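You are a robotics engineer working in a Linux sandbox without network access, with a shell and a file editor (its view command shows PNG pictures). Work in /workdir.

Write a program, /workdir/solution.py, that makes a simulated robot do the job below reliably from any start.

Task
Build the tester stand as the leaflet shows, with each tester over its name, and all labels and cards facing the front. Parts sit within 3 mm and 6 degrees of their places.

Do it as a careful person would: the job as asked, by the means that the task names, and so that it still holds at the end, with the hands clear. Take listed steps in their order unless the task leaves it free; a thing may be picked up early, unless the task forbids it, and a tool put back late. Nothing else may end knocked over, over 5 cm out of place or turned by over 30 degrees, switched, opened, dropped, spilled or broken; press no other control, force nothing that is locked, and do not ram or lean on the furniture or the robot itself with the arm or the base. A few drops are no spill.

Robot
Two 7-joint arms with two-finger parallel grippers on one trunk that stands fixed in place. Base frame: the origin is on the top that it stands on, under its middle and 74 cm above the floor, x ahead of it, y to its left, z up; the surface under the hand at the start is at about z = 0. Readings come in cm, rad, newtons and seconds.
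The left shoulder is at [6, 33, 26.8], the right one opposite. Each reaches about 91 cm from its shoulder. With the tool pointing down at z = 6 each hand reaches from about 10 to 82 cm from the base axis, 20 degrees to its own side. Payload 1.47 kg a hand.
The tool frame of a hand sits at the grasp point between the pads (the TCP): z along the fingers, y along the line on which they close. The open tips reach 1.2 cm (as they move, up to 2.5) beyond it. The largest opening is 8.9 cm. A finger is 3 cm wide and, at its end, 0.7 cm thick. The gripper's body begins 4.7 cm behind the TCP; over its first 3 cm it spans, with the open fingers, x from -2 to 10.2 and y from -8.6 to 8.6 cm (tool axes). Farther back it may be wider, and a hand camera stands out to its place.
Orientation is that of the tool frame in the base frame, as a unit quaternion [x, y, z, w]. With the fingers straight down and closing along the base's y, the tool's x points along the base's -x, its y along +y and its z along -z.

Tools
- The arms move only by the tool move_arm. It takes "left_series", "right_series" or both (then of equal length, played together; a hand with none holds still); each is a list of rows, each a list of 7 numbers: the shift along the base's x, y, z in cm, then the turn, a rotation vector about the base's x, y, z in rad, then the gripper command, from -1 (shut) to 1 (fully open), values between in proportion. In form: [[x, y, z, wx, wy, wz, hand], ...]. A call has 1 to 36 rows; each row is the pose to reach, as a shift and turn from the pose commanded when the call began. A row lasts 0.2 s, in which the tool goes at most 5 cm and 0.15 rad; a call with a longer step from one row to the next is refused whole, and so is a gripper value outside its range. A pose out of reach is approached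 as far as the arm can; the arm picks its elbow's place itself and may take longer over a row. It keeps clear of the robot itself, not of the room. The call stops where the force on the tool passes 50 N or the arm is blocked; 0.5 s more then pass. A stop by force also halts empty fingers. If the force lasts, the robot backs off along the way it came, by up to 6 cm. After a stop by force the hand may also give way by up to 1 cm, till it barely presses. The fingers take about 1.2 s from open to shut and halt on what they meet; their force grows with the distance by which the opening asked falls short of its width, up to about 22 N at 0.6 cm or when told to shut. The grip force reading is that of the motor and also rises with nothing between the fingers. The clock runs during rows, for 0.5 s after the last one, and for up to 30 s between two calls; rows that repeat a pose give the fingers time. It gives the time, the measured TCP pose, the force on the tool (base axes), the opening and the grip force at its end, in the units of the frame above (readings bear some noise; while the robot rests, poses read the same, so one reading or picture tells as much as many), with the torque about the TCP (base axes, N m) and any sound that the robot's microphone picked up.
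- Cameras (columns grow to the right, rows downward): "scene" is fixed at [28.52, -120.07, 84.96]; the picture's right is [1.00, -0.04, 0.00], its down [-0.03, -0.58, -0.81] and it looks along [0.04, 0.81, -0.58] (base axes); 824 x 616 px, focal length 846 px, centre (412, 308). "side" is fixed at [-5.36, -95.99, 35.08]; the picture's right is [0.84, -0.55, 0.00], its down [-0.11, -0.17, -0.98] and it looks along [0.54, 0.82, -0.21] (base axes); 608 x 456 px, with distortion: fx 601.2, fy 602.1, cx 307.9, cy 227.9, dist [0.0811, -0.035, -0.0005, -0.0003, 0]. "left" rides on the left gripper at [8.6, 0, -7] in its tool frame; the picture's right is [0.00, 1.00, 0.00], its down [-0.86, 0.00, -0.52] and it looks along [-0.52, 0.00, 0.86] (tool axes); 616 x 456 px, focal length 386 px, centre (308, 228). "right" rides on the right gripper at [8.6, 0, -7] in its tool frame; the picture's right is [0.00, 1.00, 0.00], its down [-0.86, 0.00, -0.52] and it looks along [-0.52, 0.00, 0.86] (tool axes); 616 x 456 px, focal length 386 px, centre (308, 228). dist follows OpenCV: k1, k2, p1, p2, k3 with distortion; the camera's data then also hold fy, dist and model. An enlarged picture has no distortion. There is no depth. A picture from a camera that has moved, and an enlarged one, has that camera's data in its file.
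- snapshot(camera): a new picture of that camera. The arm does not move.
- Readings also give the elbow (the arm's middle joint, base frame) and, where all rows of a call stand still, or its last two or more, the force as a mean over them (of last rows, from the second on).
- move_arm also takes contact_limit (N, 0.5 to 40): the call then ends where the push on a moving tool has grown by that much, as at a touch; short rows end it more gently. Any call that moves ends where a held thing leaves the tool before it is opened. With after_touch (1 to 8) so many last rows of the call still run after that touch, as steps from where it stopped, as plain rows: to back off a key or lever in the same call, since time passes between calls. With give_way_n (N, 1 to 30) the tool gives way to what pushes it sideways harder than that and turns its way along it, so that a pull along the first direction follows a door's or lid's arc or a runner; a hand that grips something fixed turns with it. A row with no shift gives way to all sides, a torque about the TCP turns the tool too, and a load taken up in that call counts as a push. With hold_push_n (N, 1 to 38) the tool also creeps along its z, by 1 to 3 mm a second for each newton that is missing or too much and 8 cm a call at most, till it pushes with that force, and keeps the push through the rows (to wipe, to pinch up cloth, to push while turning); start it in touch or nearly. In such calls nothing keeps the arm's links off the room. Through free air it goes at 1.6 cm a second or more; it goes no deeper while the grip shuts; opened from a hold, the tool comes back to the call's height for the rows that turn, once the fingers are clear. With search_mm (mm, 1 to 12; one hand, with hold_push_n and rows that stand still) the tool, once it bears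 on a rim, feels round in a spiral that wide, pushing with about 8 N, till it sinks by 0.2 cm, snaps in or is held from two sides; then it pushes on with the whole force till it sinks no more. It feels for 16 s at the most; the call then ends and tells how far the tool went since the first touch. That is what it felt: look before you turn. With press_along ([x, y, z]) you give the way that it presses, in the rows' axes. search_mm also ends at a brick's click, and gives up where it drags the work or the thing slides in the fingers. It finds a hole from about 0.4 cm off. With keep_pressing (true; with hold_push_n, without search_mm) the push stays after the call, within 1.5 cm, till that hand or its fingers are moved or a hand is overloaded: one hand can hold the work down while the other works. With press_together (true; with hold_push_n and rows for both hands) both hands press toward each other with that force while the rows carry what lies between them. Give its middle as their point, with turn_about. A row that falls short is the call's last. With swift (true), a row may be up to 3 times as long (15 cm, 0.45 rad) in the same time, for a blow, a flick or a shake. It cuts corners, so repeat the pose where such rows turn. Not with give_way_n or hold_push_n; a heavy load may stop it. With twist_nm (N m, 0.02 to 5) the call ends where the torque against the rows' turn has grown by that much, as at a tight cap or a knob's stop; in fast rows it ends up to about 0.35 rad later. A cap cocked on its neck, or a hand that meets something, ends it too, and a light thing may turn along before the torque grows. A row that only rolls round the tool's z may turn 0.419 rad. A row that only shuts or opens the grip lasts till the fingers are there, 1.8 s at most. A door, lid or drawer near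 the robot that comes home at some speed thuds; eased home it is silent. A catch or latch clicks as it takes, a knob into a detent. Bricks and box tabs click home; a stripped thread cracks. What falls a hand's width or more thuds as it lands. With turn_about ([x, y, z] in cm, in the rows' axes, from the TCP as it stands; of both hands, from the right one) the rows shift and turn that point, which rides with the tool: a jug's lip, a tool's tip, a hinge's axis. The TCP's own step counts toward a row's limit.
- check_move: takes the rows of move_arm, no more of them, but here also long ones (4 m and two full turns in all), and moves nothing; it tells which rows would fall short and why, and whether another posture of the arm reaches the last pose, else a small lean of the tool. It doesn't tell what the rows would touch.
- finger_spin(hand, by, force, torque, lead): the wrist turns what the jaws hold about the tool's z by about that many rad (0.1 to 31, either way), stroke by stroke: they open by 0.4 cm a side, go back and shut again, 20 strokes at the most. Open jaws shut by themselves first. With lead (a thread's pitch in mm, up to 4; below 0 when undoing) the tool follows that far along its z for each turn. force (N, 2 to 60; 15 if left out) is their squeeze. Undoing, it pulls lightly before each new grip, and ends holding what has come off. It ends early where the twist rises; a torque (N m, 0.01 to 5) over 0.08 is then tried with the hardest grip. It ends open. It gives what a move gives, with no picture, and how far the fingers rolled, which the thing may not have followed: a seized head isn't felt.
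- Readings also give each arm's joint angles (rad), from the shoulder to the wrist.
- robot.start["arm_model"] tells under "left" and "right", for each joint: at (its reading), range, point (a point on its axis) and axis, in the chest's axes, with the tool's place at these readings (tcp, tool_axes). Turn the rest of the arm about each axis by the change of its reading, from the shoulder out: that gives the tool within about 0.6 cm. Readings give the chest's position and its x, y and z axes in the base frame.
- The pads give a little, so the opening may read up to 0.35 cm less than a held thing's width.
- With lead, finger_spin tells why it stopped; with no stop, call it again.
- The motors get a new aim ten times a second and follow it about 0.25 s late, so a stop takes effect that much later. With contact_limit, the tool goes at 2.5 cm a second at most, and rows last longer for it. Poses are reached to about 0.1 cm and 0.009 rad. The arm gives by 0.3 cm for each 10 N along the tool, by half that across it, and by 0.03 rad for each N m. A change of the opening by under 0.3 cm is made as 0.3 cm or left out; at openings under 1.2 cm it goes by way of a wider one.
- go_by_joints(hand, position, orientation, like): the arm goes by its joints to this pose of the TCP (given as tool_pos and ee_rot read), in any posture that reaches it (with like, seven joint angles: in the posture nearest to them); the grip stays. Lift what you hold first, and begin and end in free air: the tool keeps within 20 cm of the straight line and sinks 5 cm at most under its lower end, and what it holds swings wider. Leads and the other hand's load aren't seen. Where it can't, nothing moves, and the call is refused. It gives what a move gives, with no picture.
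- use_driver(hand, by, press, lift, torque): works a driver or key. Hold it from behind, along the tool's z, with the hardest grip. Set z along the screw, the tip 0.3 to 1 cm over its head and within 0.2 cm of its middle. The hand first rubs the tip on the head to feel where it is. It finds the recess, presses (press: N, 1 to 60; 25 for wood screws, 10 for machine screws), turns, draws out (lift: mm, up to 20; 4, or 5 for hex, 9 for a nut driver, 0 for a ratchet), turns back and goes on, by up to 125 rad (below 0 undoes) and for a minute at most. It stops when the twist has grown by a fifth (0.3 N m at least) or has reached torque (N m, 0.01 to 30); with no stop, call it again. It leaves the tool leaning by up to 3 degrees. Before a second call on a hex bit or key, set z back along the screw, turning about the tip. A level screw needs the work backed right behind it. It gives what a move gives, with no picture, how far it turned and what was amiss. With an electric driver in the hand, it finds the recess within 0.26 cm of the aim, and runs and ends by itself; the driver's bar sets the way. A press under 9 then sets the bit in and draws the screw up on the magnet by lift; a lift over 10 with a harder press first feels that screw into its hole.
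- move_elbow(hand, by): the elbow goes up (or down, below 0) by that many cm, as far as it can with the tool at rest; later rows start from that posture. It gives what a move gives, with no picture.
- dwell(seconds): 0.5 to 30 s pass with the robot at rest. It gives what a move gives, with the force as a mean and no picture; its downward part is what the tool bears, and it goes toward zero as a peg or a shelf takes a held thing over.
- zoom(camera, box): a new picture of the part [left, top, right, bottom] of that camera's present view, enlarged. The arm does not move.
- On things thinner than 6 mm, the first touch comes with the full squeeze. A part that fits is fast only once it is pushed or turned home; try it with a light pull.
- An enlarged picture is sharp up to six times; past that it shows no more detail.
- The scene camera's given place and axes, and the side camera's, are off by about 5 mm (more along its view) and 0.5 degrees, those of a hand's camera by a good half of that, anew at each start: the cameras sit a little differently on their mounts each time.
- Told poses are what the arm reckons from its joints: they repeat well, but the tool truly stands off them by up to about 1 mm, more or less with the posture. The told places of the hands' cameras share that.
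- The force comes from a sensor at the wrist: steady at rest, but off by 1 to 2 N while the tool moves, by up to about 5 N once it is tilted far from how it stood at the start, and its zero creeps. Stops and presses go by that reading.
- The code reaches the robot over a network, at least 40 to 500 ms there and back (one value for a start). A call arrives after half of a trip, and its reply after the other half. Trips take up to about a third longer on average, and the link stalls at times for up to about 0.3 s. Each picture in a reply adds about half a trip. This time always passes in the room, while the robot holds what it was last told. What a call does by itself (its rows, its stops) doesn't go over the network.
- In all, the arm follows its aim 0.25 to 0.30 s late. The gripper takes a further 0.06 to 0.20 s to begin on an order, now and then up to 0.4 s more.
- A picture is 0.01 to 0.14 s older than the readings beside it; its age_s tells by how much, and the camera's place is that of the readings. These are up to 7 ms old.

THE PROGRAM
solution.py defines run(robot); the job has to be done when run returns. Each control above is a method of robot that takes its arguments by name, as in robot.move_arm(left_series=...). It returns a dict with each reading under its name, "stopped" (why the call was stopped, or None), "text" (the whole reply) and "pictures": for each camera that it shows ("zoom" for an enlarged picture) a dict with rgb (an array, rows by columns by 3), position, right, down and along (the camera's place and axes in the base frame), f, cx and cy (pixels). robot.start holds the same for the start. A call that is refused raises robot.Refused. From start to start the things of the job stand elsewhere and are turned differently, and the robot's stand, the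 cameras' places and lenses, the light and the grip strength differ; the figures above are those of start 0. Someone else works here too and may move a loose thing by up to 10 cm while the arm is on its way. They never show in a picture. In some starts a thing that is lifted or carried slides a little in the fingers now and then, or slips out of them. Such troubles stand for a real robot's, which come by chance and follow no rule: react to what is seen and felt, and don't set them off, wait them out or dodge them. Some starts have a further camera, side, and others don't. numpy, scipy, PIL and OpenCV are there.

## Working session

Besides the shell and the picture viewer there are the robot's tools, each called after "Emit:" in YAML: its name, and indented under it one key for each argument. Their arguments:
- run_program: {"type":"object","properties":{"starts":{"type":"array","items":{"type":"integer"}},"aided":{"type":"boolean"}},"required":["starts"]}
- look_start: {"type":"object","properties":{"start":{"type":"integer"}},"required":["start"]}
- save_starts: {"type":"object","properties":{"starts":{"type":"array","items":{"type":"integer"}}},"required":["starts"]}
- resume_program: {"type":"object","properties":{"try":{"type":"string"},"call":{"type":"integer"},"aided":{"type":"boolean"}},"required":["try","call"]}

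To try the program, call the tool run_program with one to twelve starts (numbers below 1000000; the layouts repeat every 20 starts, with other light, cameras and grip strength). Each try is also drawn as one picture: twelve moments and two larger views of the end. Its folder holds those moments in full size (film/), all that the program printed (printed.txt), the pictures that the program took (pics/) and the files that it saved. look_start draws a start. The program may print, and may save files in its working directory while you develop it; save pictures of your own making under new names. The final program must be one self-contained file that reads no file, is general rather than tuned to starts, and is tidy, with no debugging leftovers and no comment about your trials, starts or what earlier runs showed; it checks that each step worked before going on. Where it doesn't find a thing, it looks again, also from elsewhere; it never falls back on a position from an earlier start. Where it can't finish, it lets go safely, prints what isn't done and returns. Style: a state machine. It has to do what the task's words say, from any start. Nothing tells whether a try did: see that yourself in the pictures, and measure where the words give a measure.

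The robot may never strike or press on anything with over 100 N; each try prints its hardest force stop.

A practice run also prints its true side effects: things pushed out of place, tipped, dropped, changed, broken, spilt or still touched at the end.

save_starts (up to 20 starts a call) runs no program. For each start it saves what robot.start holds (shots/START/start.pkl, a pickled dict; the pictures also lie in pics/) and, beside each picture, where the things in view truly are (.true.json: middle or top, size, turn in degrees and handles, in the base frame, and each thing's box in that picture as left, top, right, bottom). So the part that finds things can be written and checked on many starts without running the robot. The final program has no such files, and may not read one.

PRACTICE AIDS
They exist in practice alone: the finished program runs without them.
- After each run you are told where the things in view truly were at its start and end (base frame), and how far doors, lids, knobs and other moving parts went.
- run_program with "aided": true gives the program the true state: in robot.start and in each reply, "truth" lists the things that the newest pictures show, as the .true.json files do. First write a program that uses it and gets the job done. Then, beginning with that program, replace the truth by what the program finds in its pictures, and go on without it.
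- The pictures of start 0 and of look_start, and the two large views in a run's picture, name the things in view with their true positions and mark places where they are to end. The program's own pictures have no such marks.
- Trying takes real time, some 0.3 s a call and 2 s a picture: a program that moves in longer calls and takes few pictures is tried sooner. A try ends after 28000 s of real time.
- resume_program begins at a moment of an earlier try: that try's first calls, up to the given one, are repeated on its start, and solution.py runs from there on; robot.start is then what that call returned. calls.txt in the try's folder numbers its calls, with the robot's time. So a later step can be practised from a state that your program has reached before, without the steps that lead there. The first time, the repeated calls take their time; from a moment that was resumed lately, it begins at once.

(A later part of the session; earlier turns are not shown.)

View /workdir/v/sc0.png

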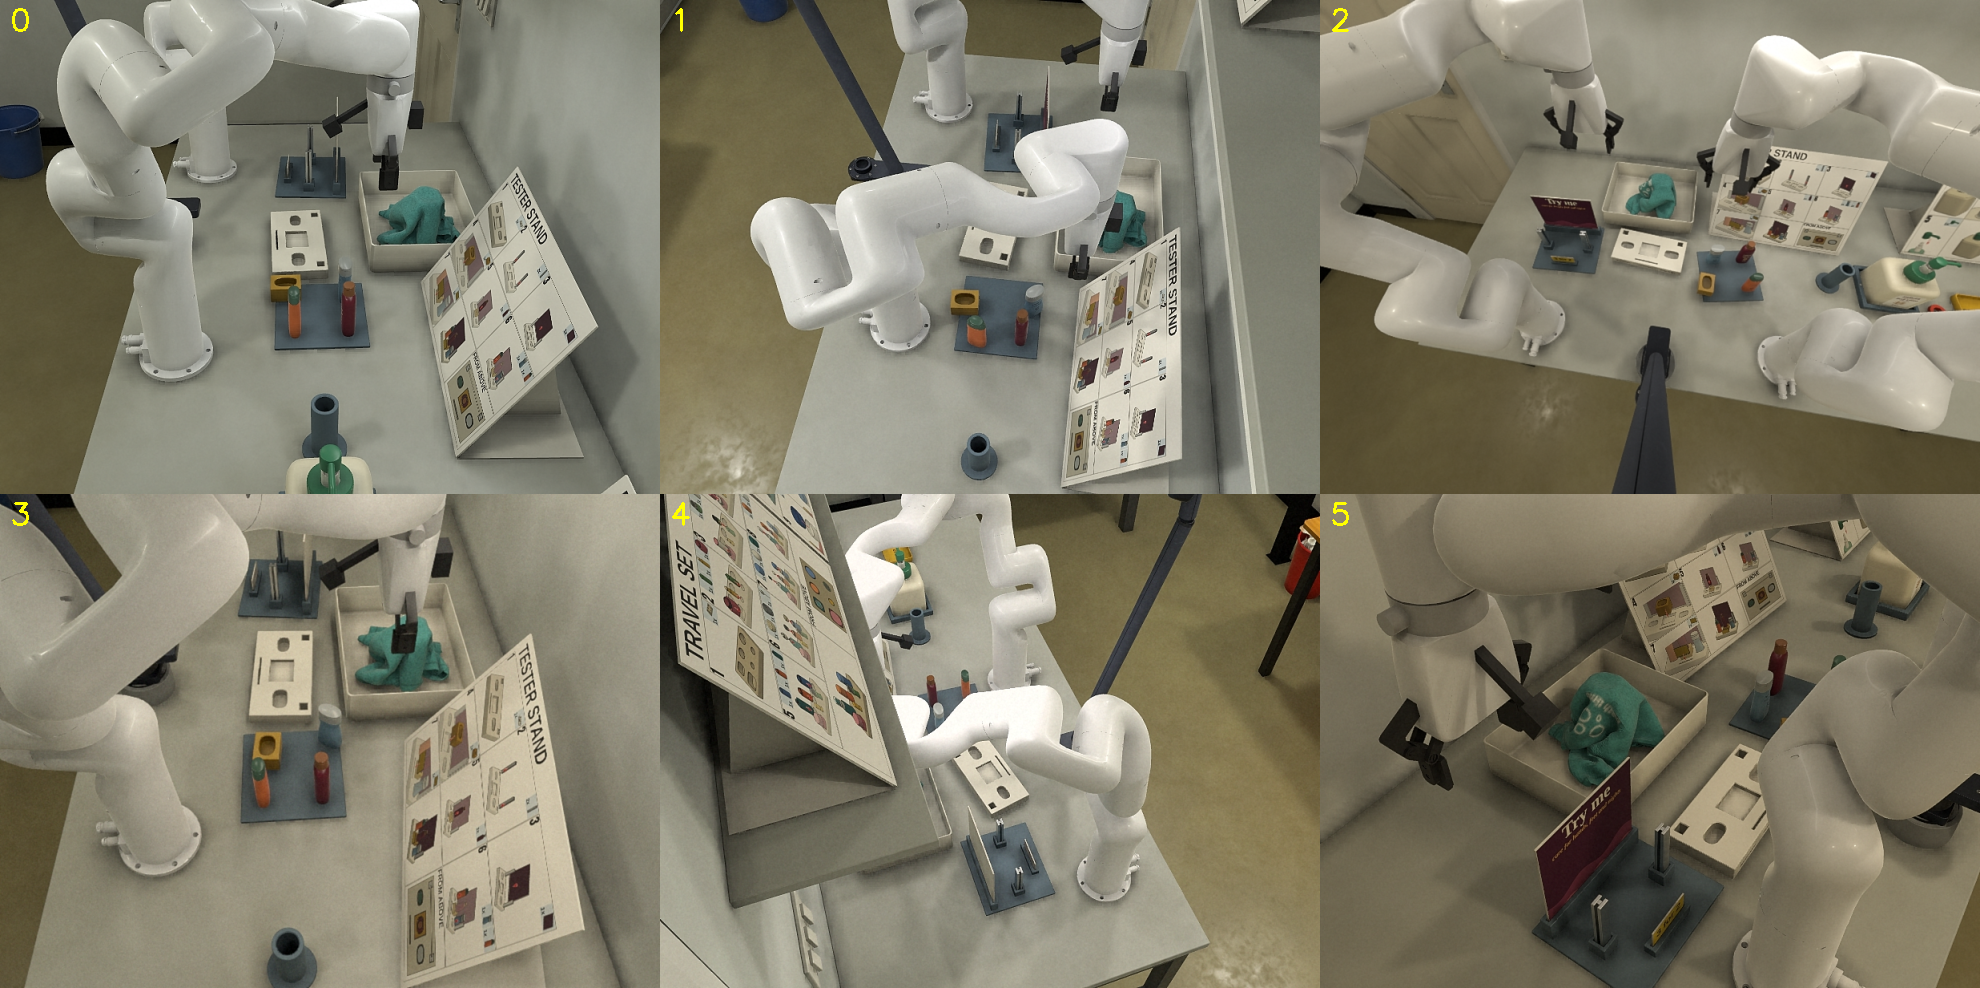

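View /workdir/v/sc1.png

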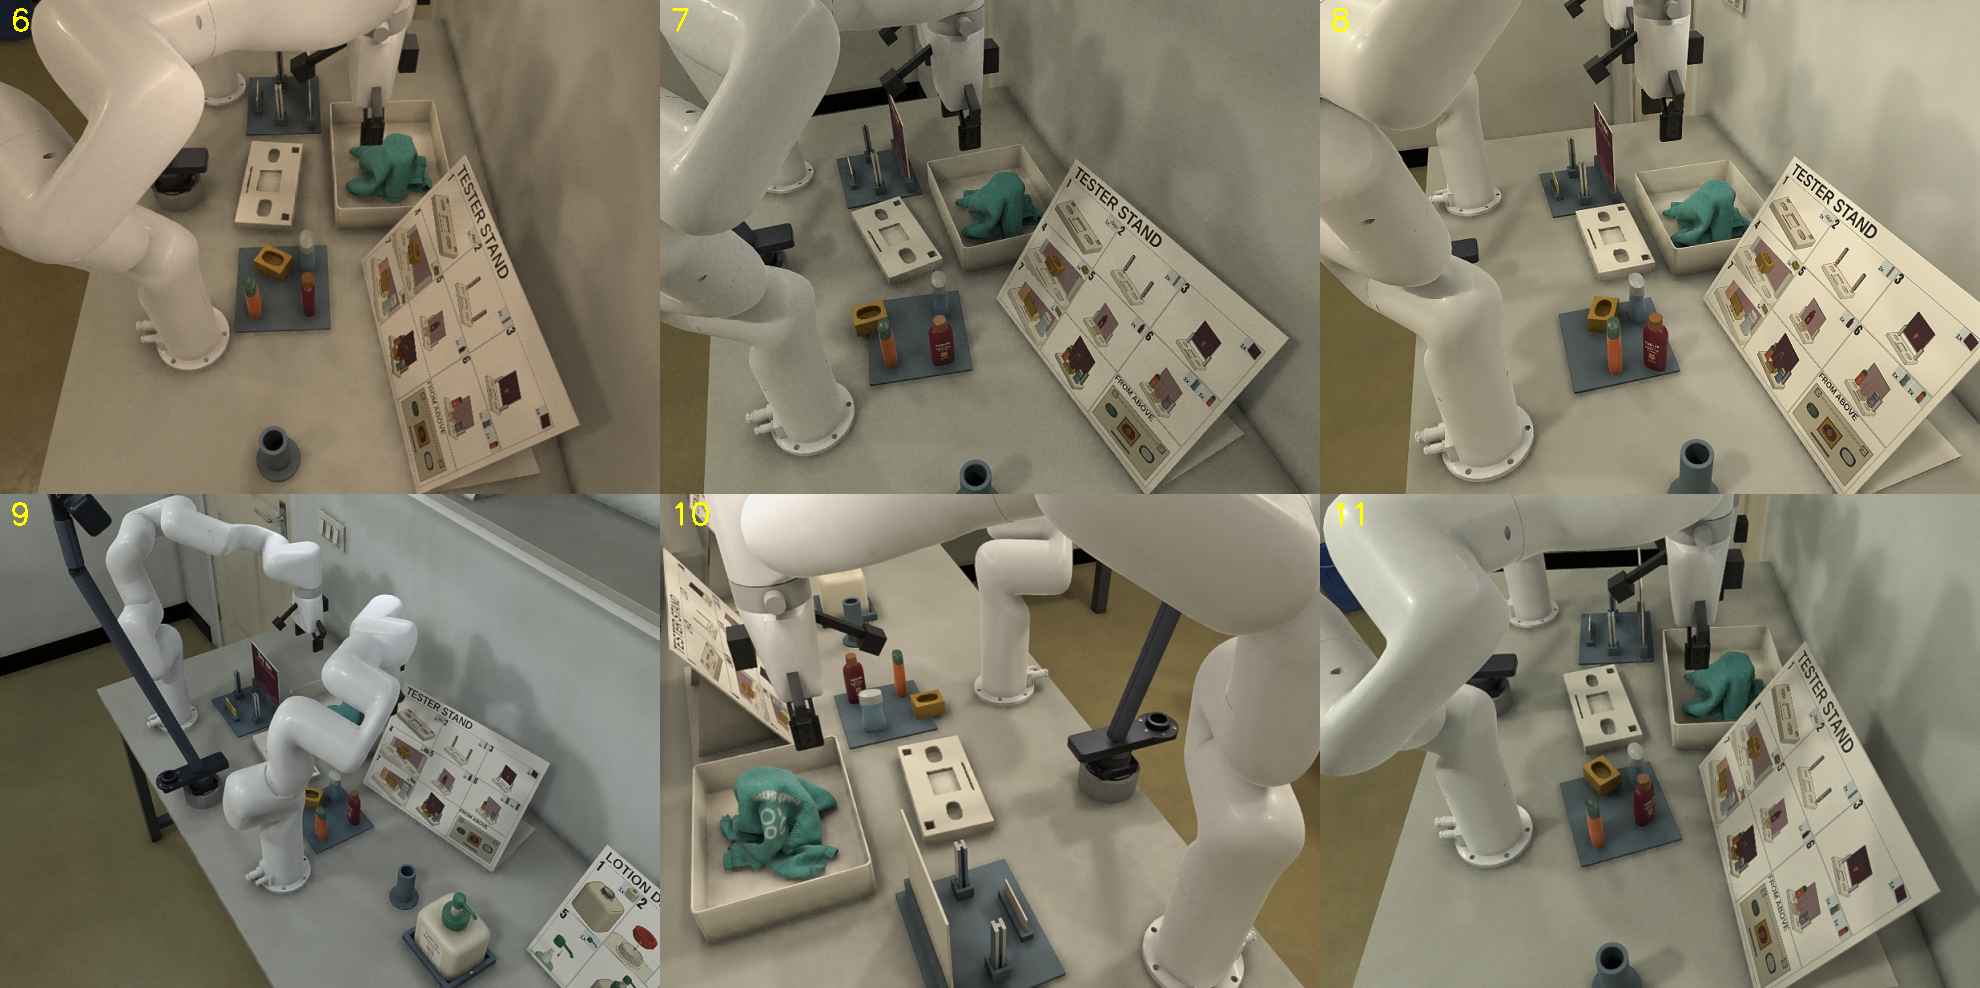

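View /workdir/v/sc2.png

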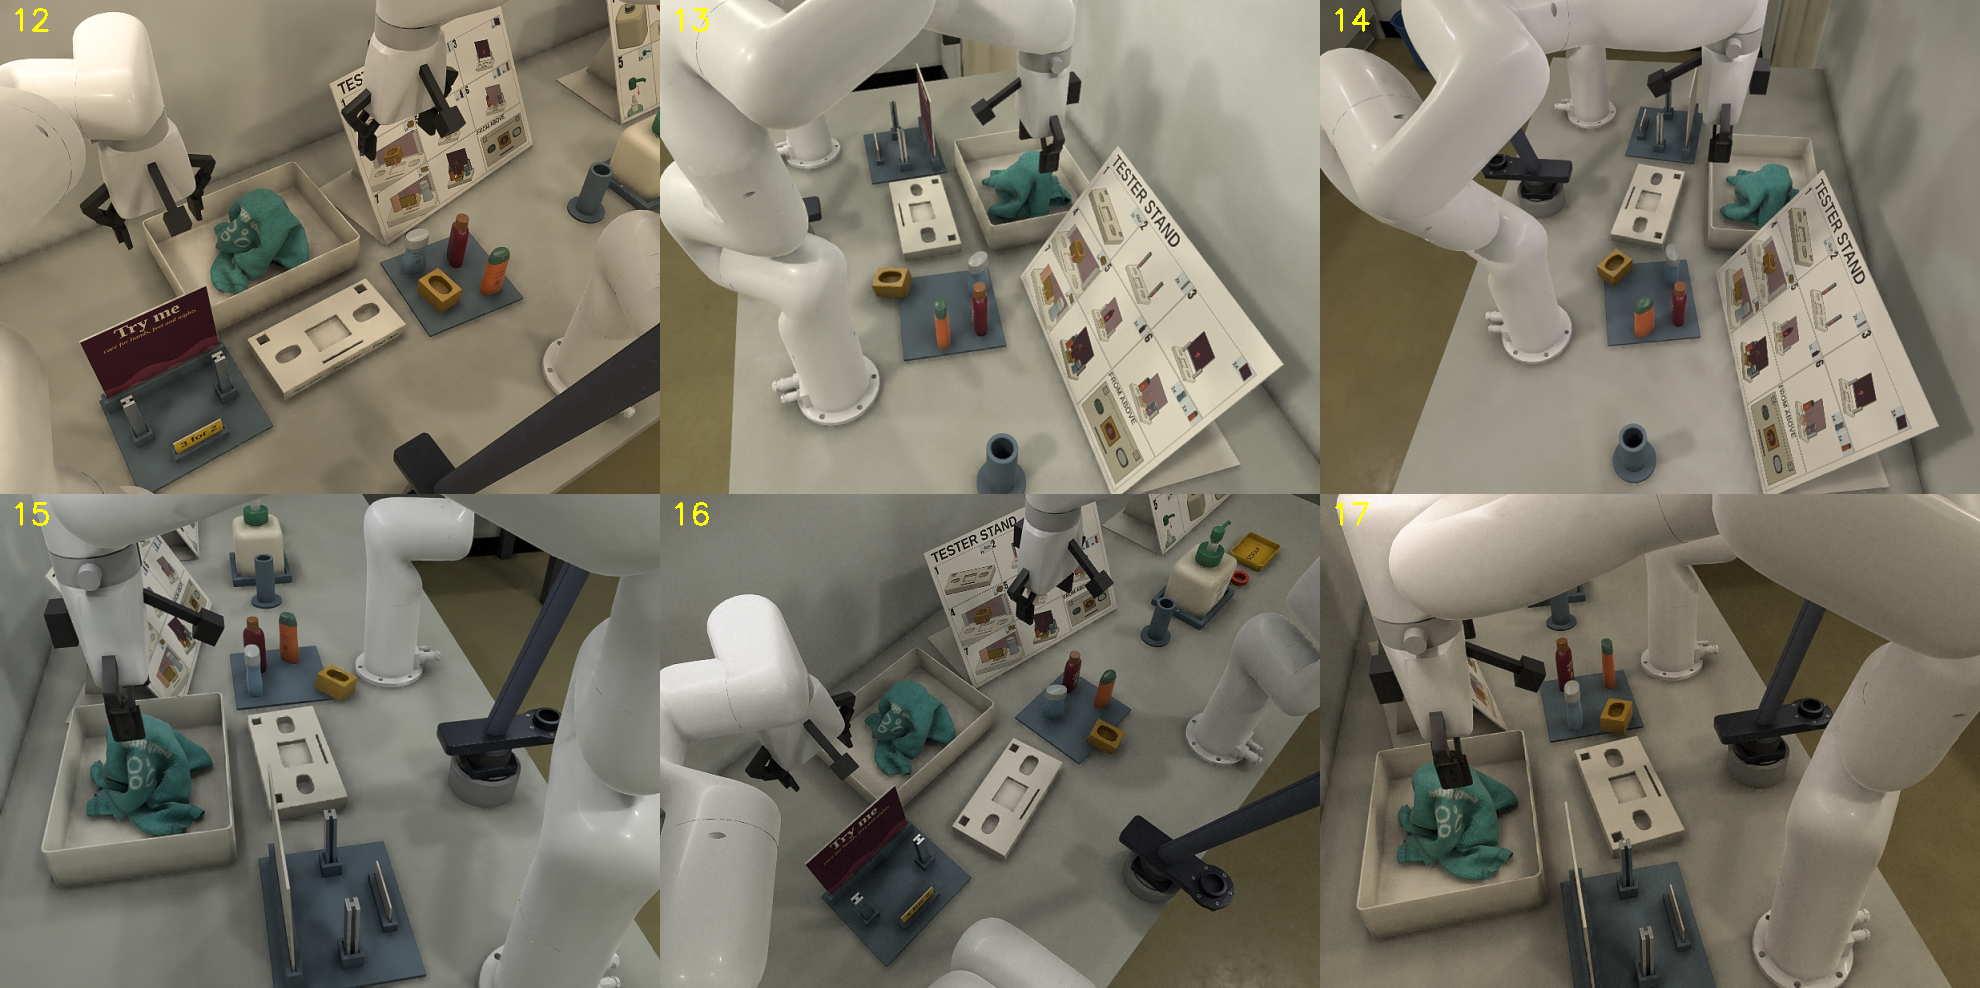

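```bash
cd /workdir; python3 -c "
import json,glob
for i in range(20):
    T={}
    for f in glob.glob(f'shots/{i}/pics/*.true.json'):
        for t in json.load(open(f))['things']:
            T[(t['name'],tuple(t['centre']))]=t
    print('---',i)
    for k in sorted(T):
        t=T[k]
        print('  ',t['name'],t['centre'],t.get('size'),t.get('yaw'),t.get('tilt') or '')
" > v/all.txt; head -150 v/all.txt
```

```text
--- 0
   baby t-shirt [54.1, 3.0, 3.8] None None 
   card board [31.2, 28.9, 1.9] [20.0, 17.0, 3.8] -93.0 
   foot talc tester [36.3, -19.0, 4.8] [4.3, 2.6, 8.4] -90.0 
   grooved post [30.3, 22.4, 5.8] [1.6, 1.4, 10.0] -93.0 
   grooved post [31.0, 35.4, 5.8] [1.6, 1.4, 10.0] -93.0 
   hand lotion tester [26.7, -28.3, 5.4] [3.9, 2.2, 9.6] -90.0 
   header card [37.3, 28.5, 9.3] [17.6, 0.3, 17.0] -93.0 
   linen basket [53.5, 4.0, 3.5] [30.0, 23.0, 7.0] -90.0 
   night lotion tester [36.3, -28.3, 5.9] [4.1, 2.5, 10.6] -90.0 
   plinth [25.0, -17.7, 2.2] [5.8, 4.4, 3.2] -179.0 
   price ticket [25.4, 29.2, 2.7] [7.0, 0.2, 3.8] -93.0 
   tester board [31.5, -23.5, 0.3] [18.0, 17.0, 0.6] -90.0 
   tester stand [27.4, -1.3, 1.2] [22.4, 11.2, 2.4] -88.0 
   tester stand leaflet [60.8, -35.9, 13.3] [42.0, 19.3, 26.5] -92.0 
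--- 1
   baby t-shirt [49.1, -2.0, 3.8] None None 
   card board [25.9, 21.9, 1.9] [20.0, 17.0, 3.8] -86.0 
   foot talc tester [33.3, -26.7, 4.8] [4.3, 2.6, 8.4] 39.0 
   grooved post [25.0, 28.4, 5.8] [1.6, 1.4, 10.0] -86.0 
   grooved post [25.9, 15.4, 5.8] [1.6, 1.4, 10.0] -86.0 
   hand lotion tester [22.5, -35.3, 5.4] [3.9, 2.2, 9.6] 165.0 
   header card [32.1, 22.3, 9.3] [17.6, 0.3, 17.0] -86.0 
   linen basket [48.5, -1.0, 3.5] [30.0, 23.0, 7.0] -90.0 
   night lotion tester [31.3, -33.3, 5.9] [4.1, 2.5, 10.6] -90.0 
   plinth [18.9, -27.2, 2.2] [5.8, 4.4, 3.2] 5.0 
   price ticket [20.1, 21.5, 2.7] [7.0, 0.2, 3.8] -86.0 
   tester board [26.5, -28.5, 0.3] [18.0, 17.0, 0.6] -90.0 
   tester stand [22.7, -5.2, 1.2] [22.4, 11.2, 2.4] -97.0 
   tester stand leaflet [51.7, -41.4, 13.3] [42.0, 19.3, 26.5] -92.0 
--- 2
   baby t-shirt [54.1, 7.9, 3.8] None None 
   card board [30.8, 32.7, 1.9] [20.0, 17.0, 3.8] -87.0 
   foot talc tester [32.8, -13.6, 4.8] [4.3, 2.6, 8.4] -79.0 
   grooved post [29.9, 39.1, 5.8] [1.6, 1.4, 10.0] -87.0 
   grooved post [30.6, 26.2, 5.8] [1.6, 1.4, 10.0] -87.0 
   hand lotion tester [25.1, -24.5, 5.4] [3.9, 2.2, 9.6] -79.0 
   header card [37.0, 33.0, 9.3] [17.6, 0.3, 17.0] -87.0 
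   linen basket [53.5, 9.0, 3.5] [30.0, 23.0, 7.0] -90.0 
   night lotion tester [34.5, -22.8, 5.9] [4.1, 2.5, 10.6] -79.0 
   plinth [23.9, -11.8, 2.2] [5.8, 4.4, 3.2] -4.0 
   price ticket [25.0, 32.4, 2.7] [7.0, 0.2, 3.8] -87.0 
   tester board [28.9, -18.9, 0.3] [18.0, 17.0, 0.6] -79.0 
   tester stand [33.0, 6.6, 1.2] [22.4, 11.2, 2.4] -95.0 
   tester stand leaflet [51.6, -33.2, 13.3] [42.0, 19.3, 26.5] -92.0 
--- 3
   baby t-shirt [49.1, 3.0, 3.8] None None 
   card board [25.8, 28.5, 1.9] [20.0, 17.0, 3.8] -96.0 
   foot talc tester [33.7, -15.7, 4.8] [4.3, 2.6, 8.4] 146.0 
   grooved post [24.6, 22.1, 5.8] [1.6, 1.4, 10.0] -96.0 
   grooved post [26.1, 35.0, 5.8] [1.6, 1.4, 10.0] -96.0 
   hand lotion tester [22.1, -26.8, 5.4] [3.9, 2.2, 9.6] -90.0 
   header card [32.0, 27.8, 9.3] [17.6, 0.3, 17.0] -96.0 
   linen basket [48.5, 4.0, 3.5] [30.0, 23.0, 7.0] -90.0 
   night lotion tester [31.7, -26.7, 5.9] [4.1, 2.5, 10.6] -90.0 
   plinth [22.9, -18.3, 2.2] [5.8, 4.4, 3.2] -95.0 
   price ticket [20.1, 29.1, 2.7] [7.0, 0.2, 3.8] -96.0 
   tester board [26.9, -21.9, 0.3] [18.0, 17.0, 0.6] -90.0 
   tester stand [25.7, 0.7, 1.2] [22.4, 11.2, 2.4] -93.0 
   tester stand leaflet [53.0, -38.6, 13.3] [42.0, 19.3, 26.5] -99.0 
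--- 4
   baby t-shirt [49.1, -2.0, 3.8] None None 
   card board [26.7, 23.0, 1.9] [20.0, 17.0, 3.8] -90.0 
   foot talc tester [30.0, -22.4, 4.8] [4.3, 2.6, 8.4] -94.0 
   grooved post [26.2, 16.5, 5.8] [1.6, 1.4, 10.0] -90.0 
   grooved post [26.2, 29.5, 5.8] [1.6, 1.4, 10.0] -90.0 
   hand lotion tester [19.8, -31.1, 5.4] [3.9, 2.2, 9.6] -94.0 
   header card [32.9, 23.0, 9.3] [17.6, 0.3, 17.0] -90.0 
   linen basket [48.5, -1.0, 3.5] [30.0, 23.0, 7.0] -90.0 
   night lotion tester [29.4, -31.7, 5.9] [4.1, 2.5, 10.6] -94.0 
   price ticket [20.9, 23.0, 2.7] [7.0, 0.2, 3.8] -90.0 
   tester board [24.9, -26.6, 0.3] [18.0, 17.0, 0.6] -94.0 
   tester stand [22.6, -2.9, 1.2] [22.4, 11.2, 2.4] -78.0 
   tester stand leaflet [47.9, -39.7, 13.3] [42.0, 19.3, 26.5] -97.0 
--- 5
   baby t-shirt [49.1, 12.9, 3.8] None None 
   card board [26.5, 36.5, 1.9] [20.0, 17.0, 3.8] -90.0 
   foot talc tester [30.5, -7.4, 4.8] [4.3, 2.6, 8.4] -85.0 
   grooved post [26.0, 30.0, 5.8] [1.6, 1.4, 10.0] -90.0 
   grooved post [26.0, 43.0, 5.8] [1.6, 1.4, 10.0] -90.0 
   hand lotion tester [21.7, -17.5, 5.4] [3.9, 2.2, 9.6] -85.0 
   header card [32.7, 36.5, 9.3] [17.6, 0.3, 17.0] -90.0 
   linen basket [48.5, 14.0, 3.5] [30.0, 23.0, 7.0] -90.0 
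   night lotion tester [31.6, -15.1, 5.9] [4.1, 2.5, 10.6] 87.0 
   plinth [22.1, -5.2, 2.2] [5.8, 4.4, 3.2] -148.0 
   price ticket [20.7, 36.5, 2.7] [7.0, 0.2, 3.8] -90.0 
   tester board [26.1, -12.3, 0.3] [18.0, 17.0, 0.6] -85.0 
   tester stand [23.4, 13.5, 1.2] [22.4, 11.2, 2.4] -89.0 
   tester stand leaflet [54.7, -24.9, 13.3] [42.0, 19.3, 26.5] -95.0 
--- 6
   baby t-shirt [44.1, 3.0, 3.8] None None 
   card board [21.5, 26.5, 1.9] [20.0, 17.0, 3.8] -90.0 
   foot talc tester [26.3, -19.0, 4.8] [4.3, 2.6, 8.4] -90.0 
   grooved post [21.0, 20.0, 5.8] [1.6, 1.4, 10.0] -90.0 
   grooved post [21.0, 33.0, 5.8] [1.6, 1.4, 10.0] -90.0 
   hand lotion tester [16.7, -28.3, 5.4] [3.9, 2.2, 9.6] -90.0 
   header card [27.7, 26.5, 9.3] [17.6, 0.3, 17.0] -90.0 
   linen basket [43.5, 4.0, 3.5] [30.0, 23.0, 7.0] -90.0 
   night lotion tester [26.3, -28.3, 5.9] [4.1, 2.5, 10.6] -90.0 
   plinth [19.9, -19.4, 2.2] [5.8, 4.4, 3.2] -32.0 
   price ticket [15.7, 26.5, 2.7] [7.0, 0.2, 3.8] -90.0 
   tester board [21.5, -23.5, 0.3] [18.0, 17.0, 0.6] -90.0 
   tester stand [18.9, 0.8, 1.2] [22.4, 11.2, 2.4] -97.0 
   tester stand leaflet [48.5, -38.2, 13.3] [42.0, 19.3, 26.5] -83.0 
--- 7
   baby t-shirt [49.1, 3.0, 3.8] None None 
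   card board [26.5, 26.5, 1.9] [20.0, 17.0, 3.8] -90.0 
   foot talc tester [30.3, -18.7, 4.8] [4.3, 2.6, 8.4] -98.0 
   grooved post [26.0, 20.0, 5.8] [1.6, 1.4, 10.0] -90.0 
   grooved post [26.0, 33.0, 5.8] [1.6, 1.4, 10.0] -90.0 
   hand lotion tester [19.4, -26.6, 5.4] [3.9, 2.2, 9.6] -98.0 
   header card [32.7, 26.5, 9.3] [17.6, 0.3, 17.0] -90.0 
   linen basket [48.5, 4.0, 3.5] [30.0, 23.0, 7.0] -90.0 
   night lotion tester [27.8, -29.3, 5.9] [4.1, 2.5, 10.6] -2.0 
   plinth [17.6, -17.7, 2.2] [5.8, 4.4, 3.2] -178.0 
   price ticket [20.7, 26.5, 2.7] [7.0, 0.2, 3.8] -90.0 
   tester board [24.9, -22.5, 0.3] [18.0, 17.0, 0.6] -98.0 
   tester stand [26.1, 2.7, 1.2] [22.4, 11.2, 2.4] -79.0 
   tester stand leaflet [54.2, -37.7, 13.3] [42.0, 19.3, 26.5] -79.0 
--- 8
   baby t-shirt [54.1, 7.9, 3.8] None None 
   card board [30.8, 31.3, 1.9] [20.0, 17.0, 3.8] -88.0 
   foot talc tester [32.4, -14.8, 4.8] [4.3, 2.6, 8.4] -91.0 
   grooved post [30.1, 37.7, 5.8] [1.6, 1.4, 10.0] -88.0 
   grooved post [30.4, 24.8, 5.8] [1.6, 1.4, 10.0] -88.0 
   hand lotion tester [26.2, -24.8, 5.4] [3.9, 2.2, 9.6] 78.0 
   header card [37.0, 31.4, 9.3] [17.6, 0.3, 17.0] -88.0 
   linen basket [53.5, 9.0, 3.5] [30.0, 23.0, 7.0] -90.0 
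   night lotion tester [32.4, -26.4, 5.9] [4.1, 2.5, 10.6] -43.0 
   plinth [26.6, -14.3, 2.2] [5.8, 4.4, 3.2] -113.0 
   price ticket [25.0, 31.1, 2.7] [7.0, 0.2, 3.8] -88.0 
   tester board [27.6, -19.2, 0.3] [18.0, 17.0, 0.6] -91.0 
   tester stand [33.4, 8.2, 1.2] [22.4, 11.2, 2.4] -88.0 
   tester stand leaflet [56.8, -33.2, 13.3] [42.0, 19.3, 26.5] -84.0 
--- 9
   baby t-shirt [49.1, 3.0, 3.8] None None 
   card board [26.5, 25.1, 1.9] [20.0, 17.0, 3.8] -92.0 
   foot talc tester [28.8, -19.5, 4.8] [4.3, 2.6, 8.4] -91.0 
   grooved post [25.7, 18.7, 5.8] [1.6, 1.4, 10.0] -92.0 
   grooved post [26.2, 31.7, 5.8] [1.6, 1.4, 10.0] -92.0 
   hand lotion tester [19.0, -28.6, 5.4] [3.9, 2.2, 9.6] -91.0 
   header card [32.6, 24.9, 9.3] [17.6, 0.3, 17.0] -92.0 
   linen basket [48.5, 4.0, 3.5] [30.0, 23.0, 7.0] -90.0 
   night lotion tester [28.6, -28.8, 5.9] [4.1, 2.5, 10.6] -91.0 
   plinth [22.7, -17.6, 2.2] [5.8, 4.4, 3.2] -49.0 
   price ticket [20.7, 25.4, 2.7] [7.0, 0.2, 3.8] -92.0 
   tester board [23.9, -23.9, 0.3] [18.0, 17.0, 0.6] -91.0 
   tester stand [25.0, 0.3, 1.2] [22.4, 11.2, 2.4] -97.0 
   tester stand leaflet [52.3, -37.2, 13.3] [42.0, 19.3, 26.5] -77.0 
--- 10
```

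```bash
cd /workdir; sed -n '150,400p' v/all.txt | grep -v -e baby -e grooved -e header -e price | cut -c1-70 | sed 's/\[[0-9. ,]*\] \(-\?[0-9.]* *\)$/\1/'
```

```text
--- 10
   card board [31.0, 19.7, 1.9] -89.0 
   foot talc tester [34.3, -28.3, 4.8] -7.0 
   hand lotion tester [26.7, -38.3, 5.4] -90.0 
   linen basket [53.5, -6.0, 3.5] -90.0 
   night lotion tester [35.6, -38.9, 5.9] -166.0 
   plinth [23.2, -30.4, 2.2] -179.0 
   tester board [31.5, -33.5, 0.3] -90.0 
   tester stand [27.1, -8.1, 1.2] -93.0 
   tester stand leaflet [58.1, -44.8, 13.3] -86.0 
--- 11
   card board [26.5, 21.5, 1.9] -90.0 
   foot talc tester [30.0, -23.7, 4.8] -75.0 
   hand lotion tester [23.1, -35.2, 5.4] -75.0 
   linen basket [48.5, -1.0, 3.5] -90.0 
   night lotion tester [31.0, -31.6, 5.9] 45.0 
   plinth [23.8, -23.0, 2.2] -56.0 
   tester board [26.5, -29.3, 0.3] -75.0 
   tester stand [23.4, -3.6, 1.2] -76.0 
   tester stand leaflet [52.5, -40.5, 13.3] -86.0 
--- 12
   card board [31.5, 21.5, 1.9] -90.0 
   foot talc tester [36.2, -22.9, 4.8] -97.0 
   hand lotion tester [25.6, -31.0, 5.4] -97.0 
   linen basket [53.5, -1.0, 3.5] -90.0 
   night lotion tester [33.9, -30.0, 5.9] -22.0 
   plinth [29.1, -22.8, 2.2] 5.0 
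   tester board [30.9, -26.8, 0.3] -97.0 
   tester stand [31.7, -2.9, 1.2] -89.0 
   tester stand leaflet [56.0, -41.1, 13.3] -80.0 
--- 13
   card board [26.4, 26.8, 1.9] -91.0 
   foot talc tester [32.1, -20.1, 4.8] -142.0 
   hand lotion tester [23.6, -29.0, 5.4] -101.0 
   linen basket [48.5, 4.0, 3.5] -90.0 
   night lotion tester [30.2, -28.2, 5.9] -96.0 
   plinth [17.4, -15.1, 2.1] [5.8, 4.4, 3.2] 154.0 9
   tester board [25.9, -22.9, 0.3] -96.0 
   tester stand [26.5, 2.4, 1.2] -92.0 
   tester stand leaflet [49.7, -39.9, 13.3] -91.0 
--- 14
   card board [26.0, 26.1, 1.9] -96.0 
   foot talc tester [29.8, -19.1, 4.8] -79.0 
   hand lotion tester [25.6, -31.2, 5.4] -136.0 
   linen basket [48.5, 4.0, 3.5] -90.0 
   night lotion tester [31.5, -28.2, 5.9] -79.0 
   plinth [18.6, -18.5, 2.2] -124.0 
   tester board [25.9, -24.4, 0.3] -79.0 
   tester stand [24.0, 0.1, 1.2] -100.0 
   tester stand leaflet [51.7, -35.8, 13.3] -80.0 
--- 15
   card board [25.7, 18.7, 1.9] -90.0 
   foot talc tester [31.4, -29.3, 4.8] -89.0 
   hand lotion tester [24.1, -38.4, 5.4] 135.0 
   linen basket [48.5, -6.0, 3.5] -90.0 
   night lotion tester [30.6, -36.2, 5.9] -33.0 
   plinth [17.1, -27.3, 2.1] [5.8, 4.4, 3.2] 135.0 8
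   tester board [26.7, -33.9, 0.3] -89.0 
   tester stand [27.1, -9.4, 1.2] -86.0 
   tester stand leaflet [50.8, -45.2, 13.3] -99.0 
--- 16
   card board [31.5, 31.5, 1.9] -90.0 
   foot talc tester [34.4, -15.3, 4.8] 45.0 
   hand lotion tester [28.6, -24.5, 5.4] 79.0 
   linen basket [53.5, 9.0, 3.5] -90.0 
   night lotion tester [36.3, -23.3, 5.9] -90.0 
   plinth [22.6, -17.0, 2.2] [5.8, 4.4, 3.2] 15.0 10
   tester board [31.5, -18.5, 0.3] -90.0 
   tester stand [28.5, 5.4, 1.2] -79.0 
   tester stand leaflet [56.5, -31.6, 13.3] -102.0 
--- 17
   card board [26.6, 25.9, 1.9] -91.0 
   foot talc tester [27.9, -17.6, 4.8] 77.0 
   hand lotion tester [19.9, -28.2, 5.4] -89.0 
   linen basket [48.5, 4.0, 3.5] -90.0 
   night lotion tester [28.0, -29.2, 5.9] -121.0 
   plinth [20.6, -16.3, 2.2] -116.0 
   tester board [24.6, -23.4, 0.3] -89.0 
   tester stand [22.6, 1.6, 1.2] -84.0 
   tester stand leaflet [53.6, -36.8, 13.3] -78.0 
--- 18
   card board [31.2, 24.2, 1.9] -92.0 
   foot talc tester [36.2, -23.0, 4.8] -86.0 
   hand lotion tester [27.3, -33.0, 5.4] -86.0 
   linen basket [53.5, -1.0, 3.5] -90.0 
   night lotion tester [36.9, -32.2, 5.9] -86.0 
   plinth [30.2, -23.8, 2.2] 1.0 
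   tester board [31.7, -27.8, 0.3] -86.0 
   tester stand [29.3, -2.7, 1.2] -85.0 
   tester stand leaflet [58.9, -40.0, 13.3] -82.0 
--- 19
   card board [26.5, 26.5, 1.9] -90.0 
   foot talc tester [29.3, -18.5, 4.8] -88.0 
   hand lotion tester [19.2, -29.4, 5.4] 152.0 
   linen basket [48.5, 4.0, 3.5] -90.0 
   night lotion tester [29.7, -27.8, 5.9] -88.0 
   plinth [18.0, -16.9, 2.2] -155.0 
   tester board [24.7, -23.1, 0.3] -88.0 
   tester stand [28.3, 0.4, 1.2] -86.0 
   tester stand leaflet [50.6, -36.5, 13.3] -85.0 
```

```bash
cd /workdir; cat > solution.py <<'EOF'
import numpy as np
from scipy.spatial.transform import Rotation as R
def run(robot):
    st=robot.start
    print([m for m in dir(robot) if not m.startswith('_')])
    print(st.get('truth'))
    r=robot.zoom(camera='side',box=[320,140,608,400])
    print(r['text'], {k:v for k,v in r['pictures']['zoom'].items() if k!='rgb'}, r['pictures']['zoom']['rgb'].shape)
    # right hand: look at leaflet
    def go(hand,p,rot,g=1):
        nonlocal st
        p0=np.array(st[hand+'_tool_pos']); r0=R.from_quat(st[hand+'_ee_rot'])
        d=np.array(p)-p0; w=(rot*r0.inv()).as_rotvec()
        n=int(max(np.linalg.norm(d)/4,np.linalg.norm(w)/0.13))+1
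        rows=[list(d*(i+1)/n)+list(w*(i+1)/n)+[g] for i in range(n)]
        st=robot.move_arm(**{hand+'_series':rows})
        print(st['text'],list(st['pictures']))
    D=R.from_quat([0,1,0,0])
    go('right',[38,-36,30],R.from_euler('y',-25,degrees=True)*D)
    robot.snapshot(camera='right')
    for b in ([100,50,320,230],[300,50,520,230],[100,200,320,380],[300,200,520,380]):
        robot.zoom(camera='right',box=b)
    go('right',[27,-23,25],D)
    robot.snapshot(camera='right')
    go('left',[25,29,28],D)
    robot.snapshot(camera='left')
    go('left',[24,0,22],D)
    robot.snapshot(camera='left')
EOF
```

```text
(no output)
```

Emit:
run_program:
  starts: [0]
  aided: true

```text
start 0: the program ran to its end; ended at 10 s after 13 calls; force stops 0; side effects: none; picture: runs/002_start0/film.png
truly, at the start (base frame, cm): tester stand middle [27.4, -1.3, 1.2], turned -88.0 degrees; plinth middle [25.0, -17.7, 2.2], turned -179.0 degrees; night lotion tester middle [36.3, -28.3, 5.9], turned -90.0 degrees; hand lotion tester middle [26.7, -28.3, 5.4], turned -90.0 degrees; foot talc tester middle [36.3, -19.0, 4.8], turned -90.0 degrees; grooved post middle [31.0, 35.4, 5.8], turned -93.0 degrees; grooved post middle [30.3, 22.4, 5.8], turned -93.0 degrees; header card middle [37.3, 28.5, 9.3], turned -93.0 degrees; price ticket middle [25.4, 29.2, 2.7], turned -93.0 degrees; tester board middle [31.5, -23.5, 0.3], turned -90.0 degrees; tester stand leaflet middle [60.8, -35.9, 13.3], turned -92.0 degrees; baby t-shirt middle [54.1, 3.0, 3.8], its own corners (two of the hem, then the upper outer ends) [[49.3, -0.6, 0.6], [52.6, 0.8, 0.6], [62.3, -2.1, 1.1], [50.5, 12.2, 0.5]], the middle of its top edge [62.2, 7.5, 1.1], 24% lying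 open; card board middle [31.2, 28.9, 1.9], turned -93.0 degrees; linen basket middle [53.5, 4.0, 3.5], turned -90.0 degrees
truly, at the end (base frame, cm): tester stand middle [27.4, -1.3, 1.2], turned -88.0 degrees; plinth middle [25.0, -17.7, 2.2], turned -179.0 degrees; night lotion tester middle [36.3, -28.3, 5.9], turned -90.0 degrees; hand lotion tester middle [26.7, -28.3, 5.4], turned -90.0 degrees; foot talc tester middle [36.3, -19.0, 4.8], turned -90.0 degrees; grooved post middle [31.0, 35.4, 5.8], turned -93.0 degrees; grooved post middle [30.3, 22.4, 5.8], turned -93.0 degrees; header card middle [37.3, 28.5, 9.3], turned -93.0 degrees; tester board middle [31.5, -23.5, 0.3], turned -90.0 degrees; baby t-shirt middle [54.1, 3.0, 3.8], its own corners (two of the hem, then the upper outer ends) [[49.3, -0.6, 0.6], [52.6, 0.8, 0.6], [62.3, -2.1, 1.1], [50.5, 12.2, 0.5]], the middle of its top edge [62.2, 7.5, 1.1], 24% lying open; linen basket middle [53.5, 4.0, 3.5], turned -90.0 degrees; card board middle [31.2, 28.9, 1.9], turned -93.0 degrees; tester stand leaflet middle [60.8, -35.9, 13.3], turned -92.0 degrees
bout the tool's z of: [6.283, -0.698]
chest position: [0.01, -0.0, 26.79]
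chest axes: [[1.0, -0.0002, 0.0], [0.0002, 1.0, 0.0], [0.0, 0.0, 1.0]] []
time_s: 5.2
left_tool_pos: [41.35, 20.81, 33.79]
left_ee_rot: [0.0, 1.0, 0.0, 0.0]
left_contact_force: [0.3, 0.0, -0.1]
left_torque: [-0.01, 0.05, 0.0]
left_grip_width: 8.88
left_gripper_force: 0.0
left_joint angles: [1.421, -0.585, -0.806, 2.059, -0.41, 1.517, -2.412]
left_elbow: [7.79, 46.59, 53.2]
right_tool_pos: [27.0, -23.03, 25.02]
right_ee_rot: [0.002, 1.0, -0.002, 0.002]
right_contact_force: [0.2, -0.2, -0.1]
right_torque: [0.03, 0.02, 0.0]
right_grip_width: 8.88
right_gripper_force: 0.0
right_joint angles: [1.044, -0.997, -0.424, 2.656, -0.361, 1.447, -2.286]
right_elbow: [-3.2, -53.1, 46.71]
right joints allow a turn about the tool's z of: [6.283, -1.92]
chest position: [0.01, -0.0, 26.79]
chest axes: [[1.0, 0.0001, 0.0], [-0.0001, 1.0, 0.0], [0.0, 0.0, 1.0]] []
time_s: 7.3
left_tool_pos: [24.96, 28.98, 27.98]
left_ee_rot: [-0.001, 1.0, 0.0, 0.002]
left_contact_force: [-0.1, -0.2, 0.1]
left_torque: [0.03, -0.01, 0.0]
left_grip_width: 8.88
left_gripper_force: 0.1
left_joint angles: [1.082, -1.243, -0.464, 2.615, -0.445, 1.716, -2.288]
left_elbow: [-4.2, 57.3, 40.69]
right_tool_pos: [27.03, -23.05, 25.06]
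right_ee_rot: [0.002, 1.0, -0.001, 0.002]
right_contact_force: [0.3, -0.1, -0.1]
right_torque: [0.01, 0.05, 0.0]
right_grip_width: 8.88
right_gripper_force: 0.1
right_joint angles: [1.044, -0.998, -0.426, 2.656, -0.361, 1.445, -2.288]
right_elbow: [-3.2, -53.1, 46.71]
left joints allow a turn about the tool's z of: [2.094, -5.934]
chest position: [0.01, -0.0, 26.79]
chest axes: [[1.0, 0.0001, 0.0], [-0.0001, 1.0, 0.0], [0.0, 0.0, 1.0]] []
time_s: 9.9
left_tool_pos: [24.0, 0.0, 21.99]
left_ee_rot: [0.0, 1.0, 0.003, 0.0]
left_contact_force: [-0.2, 0.1, 0.0]
left_torque: [-0.03, -0.02, 0.01]
left_grip_width: 8.88
left_gripper_force: 0.0
left_joint angles: [1.468, -0.323, -0.363, 2.37, -0.131, 1.082, -1.958]
left_elbow: [7.39, 37.78, 56.11]
right_tool_pos: [27.04, -23.05, 25.06]
right_ee_rot: [0.002, 1.0, -0.001, 0.002]
right_contact_force: [0.3, -0.2, -0.1]
right_torque: [0.02, 0.05, 0.0]
right_grip_width: 8.88
right_gripper_force: 0.1
right_joint angles: [1.044, -0.997, -0.424, 2.656, -0.361, 1.447, -2.288]
right_elbow: [-3.2, -53.1, 46.71]
left joints allow a turn about the tool's z of: [1.92, -5.236]
chest position: [0.01, -0.0, 26.79]
chest axes: [[1.0, 0.0, 0.0], [0.0, 1.0, 0.0], [0.0, 0.0, 1.0]] []
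```

```bash
cd /workdir; ls -R runs | head -60; head -c 5000 runs/002_start0/printed.txt; cat runs/002_start0/calls.txt | cut -c1-150
```

```text
runs:
002_start0

runs/002_start0:
calls.txt
film
film.png
pics
printed.txt
solution.py

runs/002_start0/film:
00_0s.png
01_0s.png
02_0s.png
03_5s.png
04_5s.png
05_5s.png
06_5s.png
07_5s.png
08_5s.png
09_10s.png
10_10s.png
11_10s.png

runs/002_start0/pics:
000_left.json
000_left.png
000_right.json
000_right.png
000_scene.json
000_scene.png
000_side.json
000_side.png
001_zoom.json
001_zoom.png
003_right.json
003_right.png
004_zoom.json
004_zoom.png
005_zoom.json
005_zoom.png
006_zoom.json
006_zoom.png
007_zoom.json
007_zoom.png
010_right.json
010_right.png
012_left.json
012_left.png
014_left.json
014_left.png
['Refused', 'start']
[{'name': 'tester stand', 'centre': [27.4, -1.3, 1.2], 'size': [22.4, 11.2, 2.4], 'yaw': -88.0, 'tilt': 0, 'foot_top_z': [0.0, 2.4]}, {'name': 'plinth', 'centre': [25.0, -17.7, 2.2], 'size': [5.8, 4.4, 3.2], 'yaw': -179.0, 'tilt': 0, 'foot_top_z': [0.6, 3.8]}, {'name': 'night lotion tester', 'centre': [36.3, -28.3, 5.9], 'size': [4.1, 2.5, 10.6], 'yaw': -90.0, 'tilt': 0, 'foot_top_z': [0.6, 11.2]}, {'name': 'hand lotion tester', 'centre': [26.7, -28.3, 5.4], 'size': [3.9, 2.2, 9.6], 'yaw': -90.0, 'tilt': 0, 'foot_top_z': [0.6, 10.3]}, {'name': 'foot talc tester', 'centre': [36.3, -19.0, 4.8], 'size': [4.3, 2.6, 8.4], 'yaw': -90.0, 'tilt': 0, 'foot_top_z': [0.6, 9.0]}, {'name': 'grooved post', 'centre': [31.0, 35.4, 5.8], 'size': [1.6, 1.4, 10.0], 'yaw': -93.0, 'tilt': 0, 'foot_top_z': [0.8, 10.8]}, {'name': 'grooved post', 'centre': [30.3, 22.4, 5.8], 'size': [1.6, 1.4, 10.0], 'yaw': -93.0, 'tilt': 0, 'foot_top_z': [0.8, 10.8]}, {'name': 'header card', 'centre': [37.3, 28.5, 9.3], 'size': [17.6, 0.3,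 17.0], 'yaw': -93.0, 'tilt': 0, 'foot_top_z': [0.8, 17.8]}, {'name': 'price ticket', 'centre': [25.4, 29.2, 2.7], 'size': [7.0, 0.2, 3.8], 'yaw': -93.0, 'tilt': 0, 'foot_top_z': [0.8, 4.6]}, {'name': 'tester board', 'centre': [31.5, -23.5, 0.3], 'size': [18.0, 17.0, 0.6], 'yaw': -90.0, 'tilt': 0, 'foot_top_z': [0.0, 0.6]}, {'name': 'tester stand leaflet', 'centre': [60.8, -35.9, 13.3], 'size': [42.0, 19.3, 26.5], 'yaw': -92.0, 'tilt': 0, 'foot_top_z': [0.0, 26.5]}, {'name': 'baby t-shirt', 'centre': [54.1, 3.0, 3.8], 'corners': [[45.1, -2.0, 1.8], [61.8, -2.6, 2.4], [62.2, 7.5, 1.1], [48.9, 12.8, 1.7]], 'top_z': 11.6, 'own_corners': [[49.3, -0.6, 0.6], [52.6, 0.8, 0.6], [62.3, -2.1, 1.1], [50.5, 12.2, 0.5]], 'lies_open': 0.24, 'neck': [62.2, 7.5, 1.1]}, {'name': 'card board', 'centre': [31.2, 28.9, 1.9], 'size': [20.0, 17.0, 3.8], 'yaw': -93.0, 'tilt': 0, 'foot_top_z': [0.0, 3.8]}, {'name': 'linen basket', 'centre': [53.5, 4.0, 3.5], 'size': [30.0, 23.0, 7.0], 'yaw': -90.0, 'tilt': 0, 'foot_top_z': [0.0, 7.0]}]
1.76 times; it has an f, cx and cy of its own {'position': array([ -5.36, -95.99,  35.08]), 'right': array([ 0.8363, -0.5483,  0.    ]), 'down': array([-0.1125, -0.1717, -0.9787]), 'along': array([ 0.5366,  0.8185, -0.2053]), 'f': 1057.1, 'cx': 72.5, 'cy': 153.9, 'age_s': 0.085} (454, 608, 3)
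time_s: 2.1
left_tool_pos: [41.34, 20.78, 33.78]
left_ee_rot: [0.0, 1.0, 0.0, 0.0]
left_contact_force: [0.1, -0.1, -0.1]
left_torque: [0.01, 0.02, 0.0]
left_grip_width: 8.88
left_gripper_force: 0.0
left_joint angles: [1.421, -0.585, -0.806, 2.059, -0.41, 1.517, -2.412]
left_elbow: [7.78, 46.5, 53.18]
right_tool_pos: [37.93, -36.04, 29.97]
right_ee_rot: [-0.001, 0.976, 0.0, 0.216]
right_contact_force: [0.2, 0.4, -0.3]
right_torque: [-0.07, 0.04, 0.01]
right_grip_width: 8.88
right_gripper_force: 0.1
right_joint angles: [0.841, -1.222, -0.62, 2.639, -0.815, 1.271, -2.559]
right_elbow: [-9.1, -54.49, 40.81]
right joints allow a turn about the tool's z of: [6.283, -0.698]
chest position: [0.01, -0.0, 26.79]
chest axes: [[1.0, -0.0002, 0.0], [0.0002, 1.0, 0.0], [0.0, 0.0, 1.0]] []
time_s: 5.2
left_tool_pos: [41.35, 20.81, 33.79]
left_ee_rot: [0.0, 1.0, 0.0, 0.0]
left_contact_force: [0.3, 0.0, -0.1]
left_torque: [-0.01, 0.05, 0.0]
left_grip_width: 8.88
left_gripper_force: 0.0
left_joint angles: [1.421, -0.585, -0.806, 2.059, -0.41, 1.517, -2.412]
left_elbow: [7.79, 46.59, 53.2]
right_tool_pos: [27.0, -23.03, 25.02]
right_ee_rot: [0.002, 1.0, -0.002, 0.002]
right_contact_force: [0.2, -0.2, -0.1]
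right_torque: [0.03, 0.02, 0.0]
right_grip_width: 8.88
right_gripper_force: 0.0
right_joint angles: [1.044, -0.997, -0.424, 2.656, -0.361, 1.447, -2.286]
right_elbow: [-3.2, -53.1, 46.71]
right joints allow a turn about the tool's z of: [6.283, -1.92]
chest position: [0.01, -0.0, 26.79]
chest axes: [[1.0, 0.0001, 0.0], [-0.0001, 1.0, 0.0], [0.0, 0.0, 1.0]] []
time_s: 7.3
left_tool_pos: [24.96, 28.98, 27.98]
left_ee_rot: [-0.001, 1.0, 0.0, 0.002]
left_contact_force: [-0.1, -0.2, 0.1]
left_torque: [0.03, -0.01, 0.0]
left_grip_width: 8.88
left_gripper_force: 0.1
left_joint angles: [1.082, -1.243, -0.464, 2.615, -0.445, 1.716, -2.288]
left_elbow: [-4.2, 57.3, 40.69]
right_tool_pos: [27.03, -23.05, 25.06]
right_ee_rot: [0.002, 1.0, -0.001, 0.002]
right_contact_force: [0.3, -0.1, -0.1]
right_torque: [0.01, 0.05, 0.0]
right_grip_width: 8.88
right_gripper_force: 0.1
right_joint angles: [1.044, -0.998, -0.426, 2.656, -0.361, 1.445, -2.288]
right_elbow: [-3.2, -53.1, 46.71]
left joints allow a turn about the tool's z of: [2.094, -5.934]
chest position: [0.01, -0.0, 26.79]
chest axes: [[1.0, 0.0001, 0.0], [-0.0001, 1.0, 0.0], [0.0, 0.0, 1.0]] []
time_s: 9.9
left_tool_pos: [24.0, 0.0, 21.99]
left_ee_rot: [0.0, 1.0, 0.003, 0.0]
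left_contact_force: [-0.2, 0.1, 0.0]
left_torque: [-0.03, -0.02, 0.01]
left_grip_width: 8.88
left_gripper_force: 0.0
left_joint angles: [1.468, -0.323, -0.363, 2.37, -0.131, 1.082, -1.958]
left_elbow:1 0.1 s zoom
2 2.1 s move_arm
3 2.2 s snapshot
4 2.5 s zoom
5 2.8 s zoom
6 3.0 s zoom
7 3.3 s zoom
8 5.2 s move_arm
9 5.4 s snapshot
10 7.3 s move_arm
11 7.5 s snapshot
12 9.9 s move_arm
13 10.0 s snapshot
```

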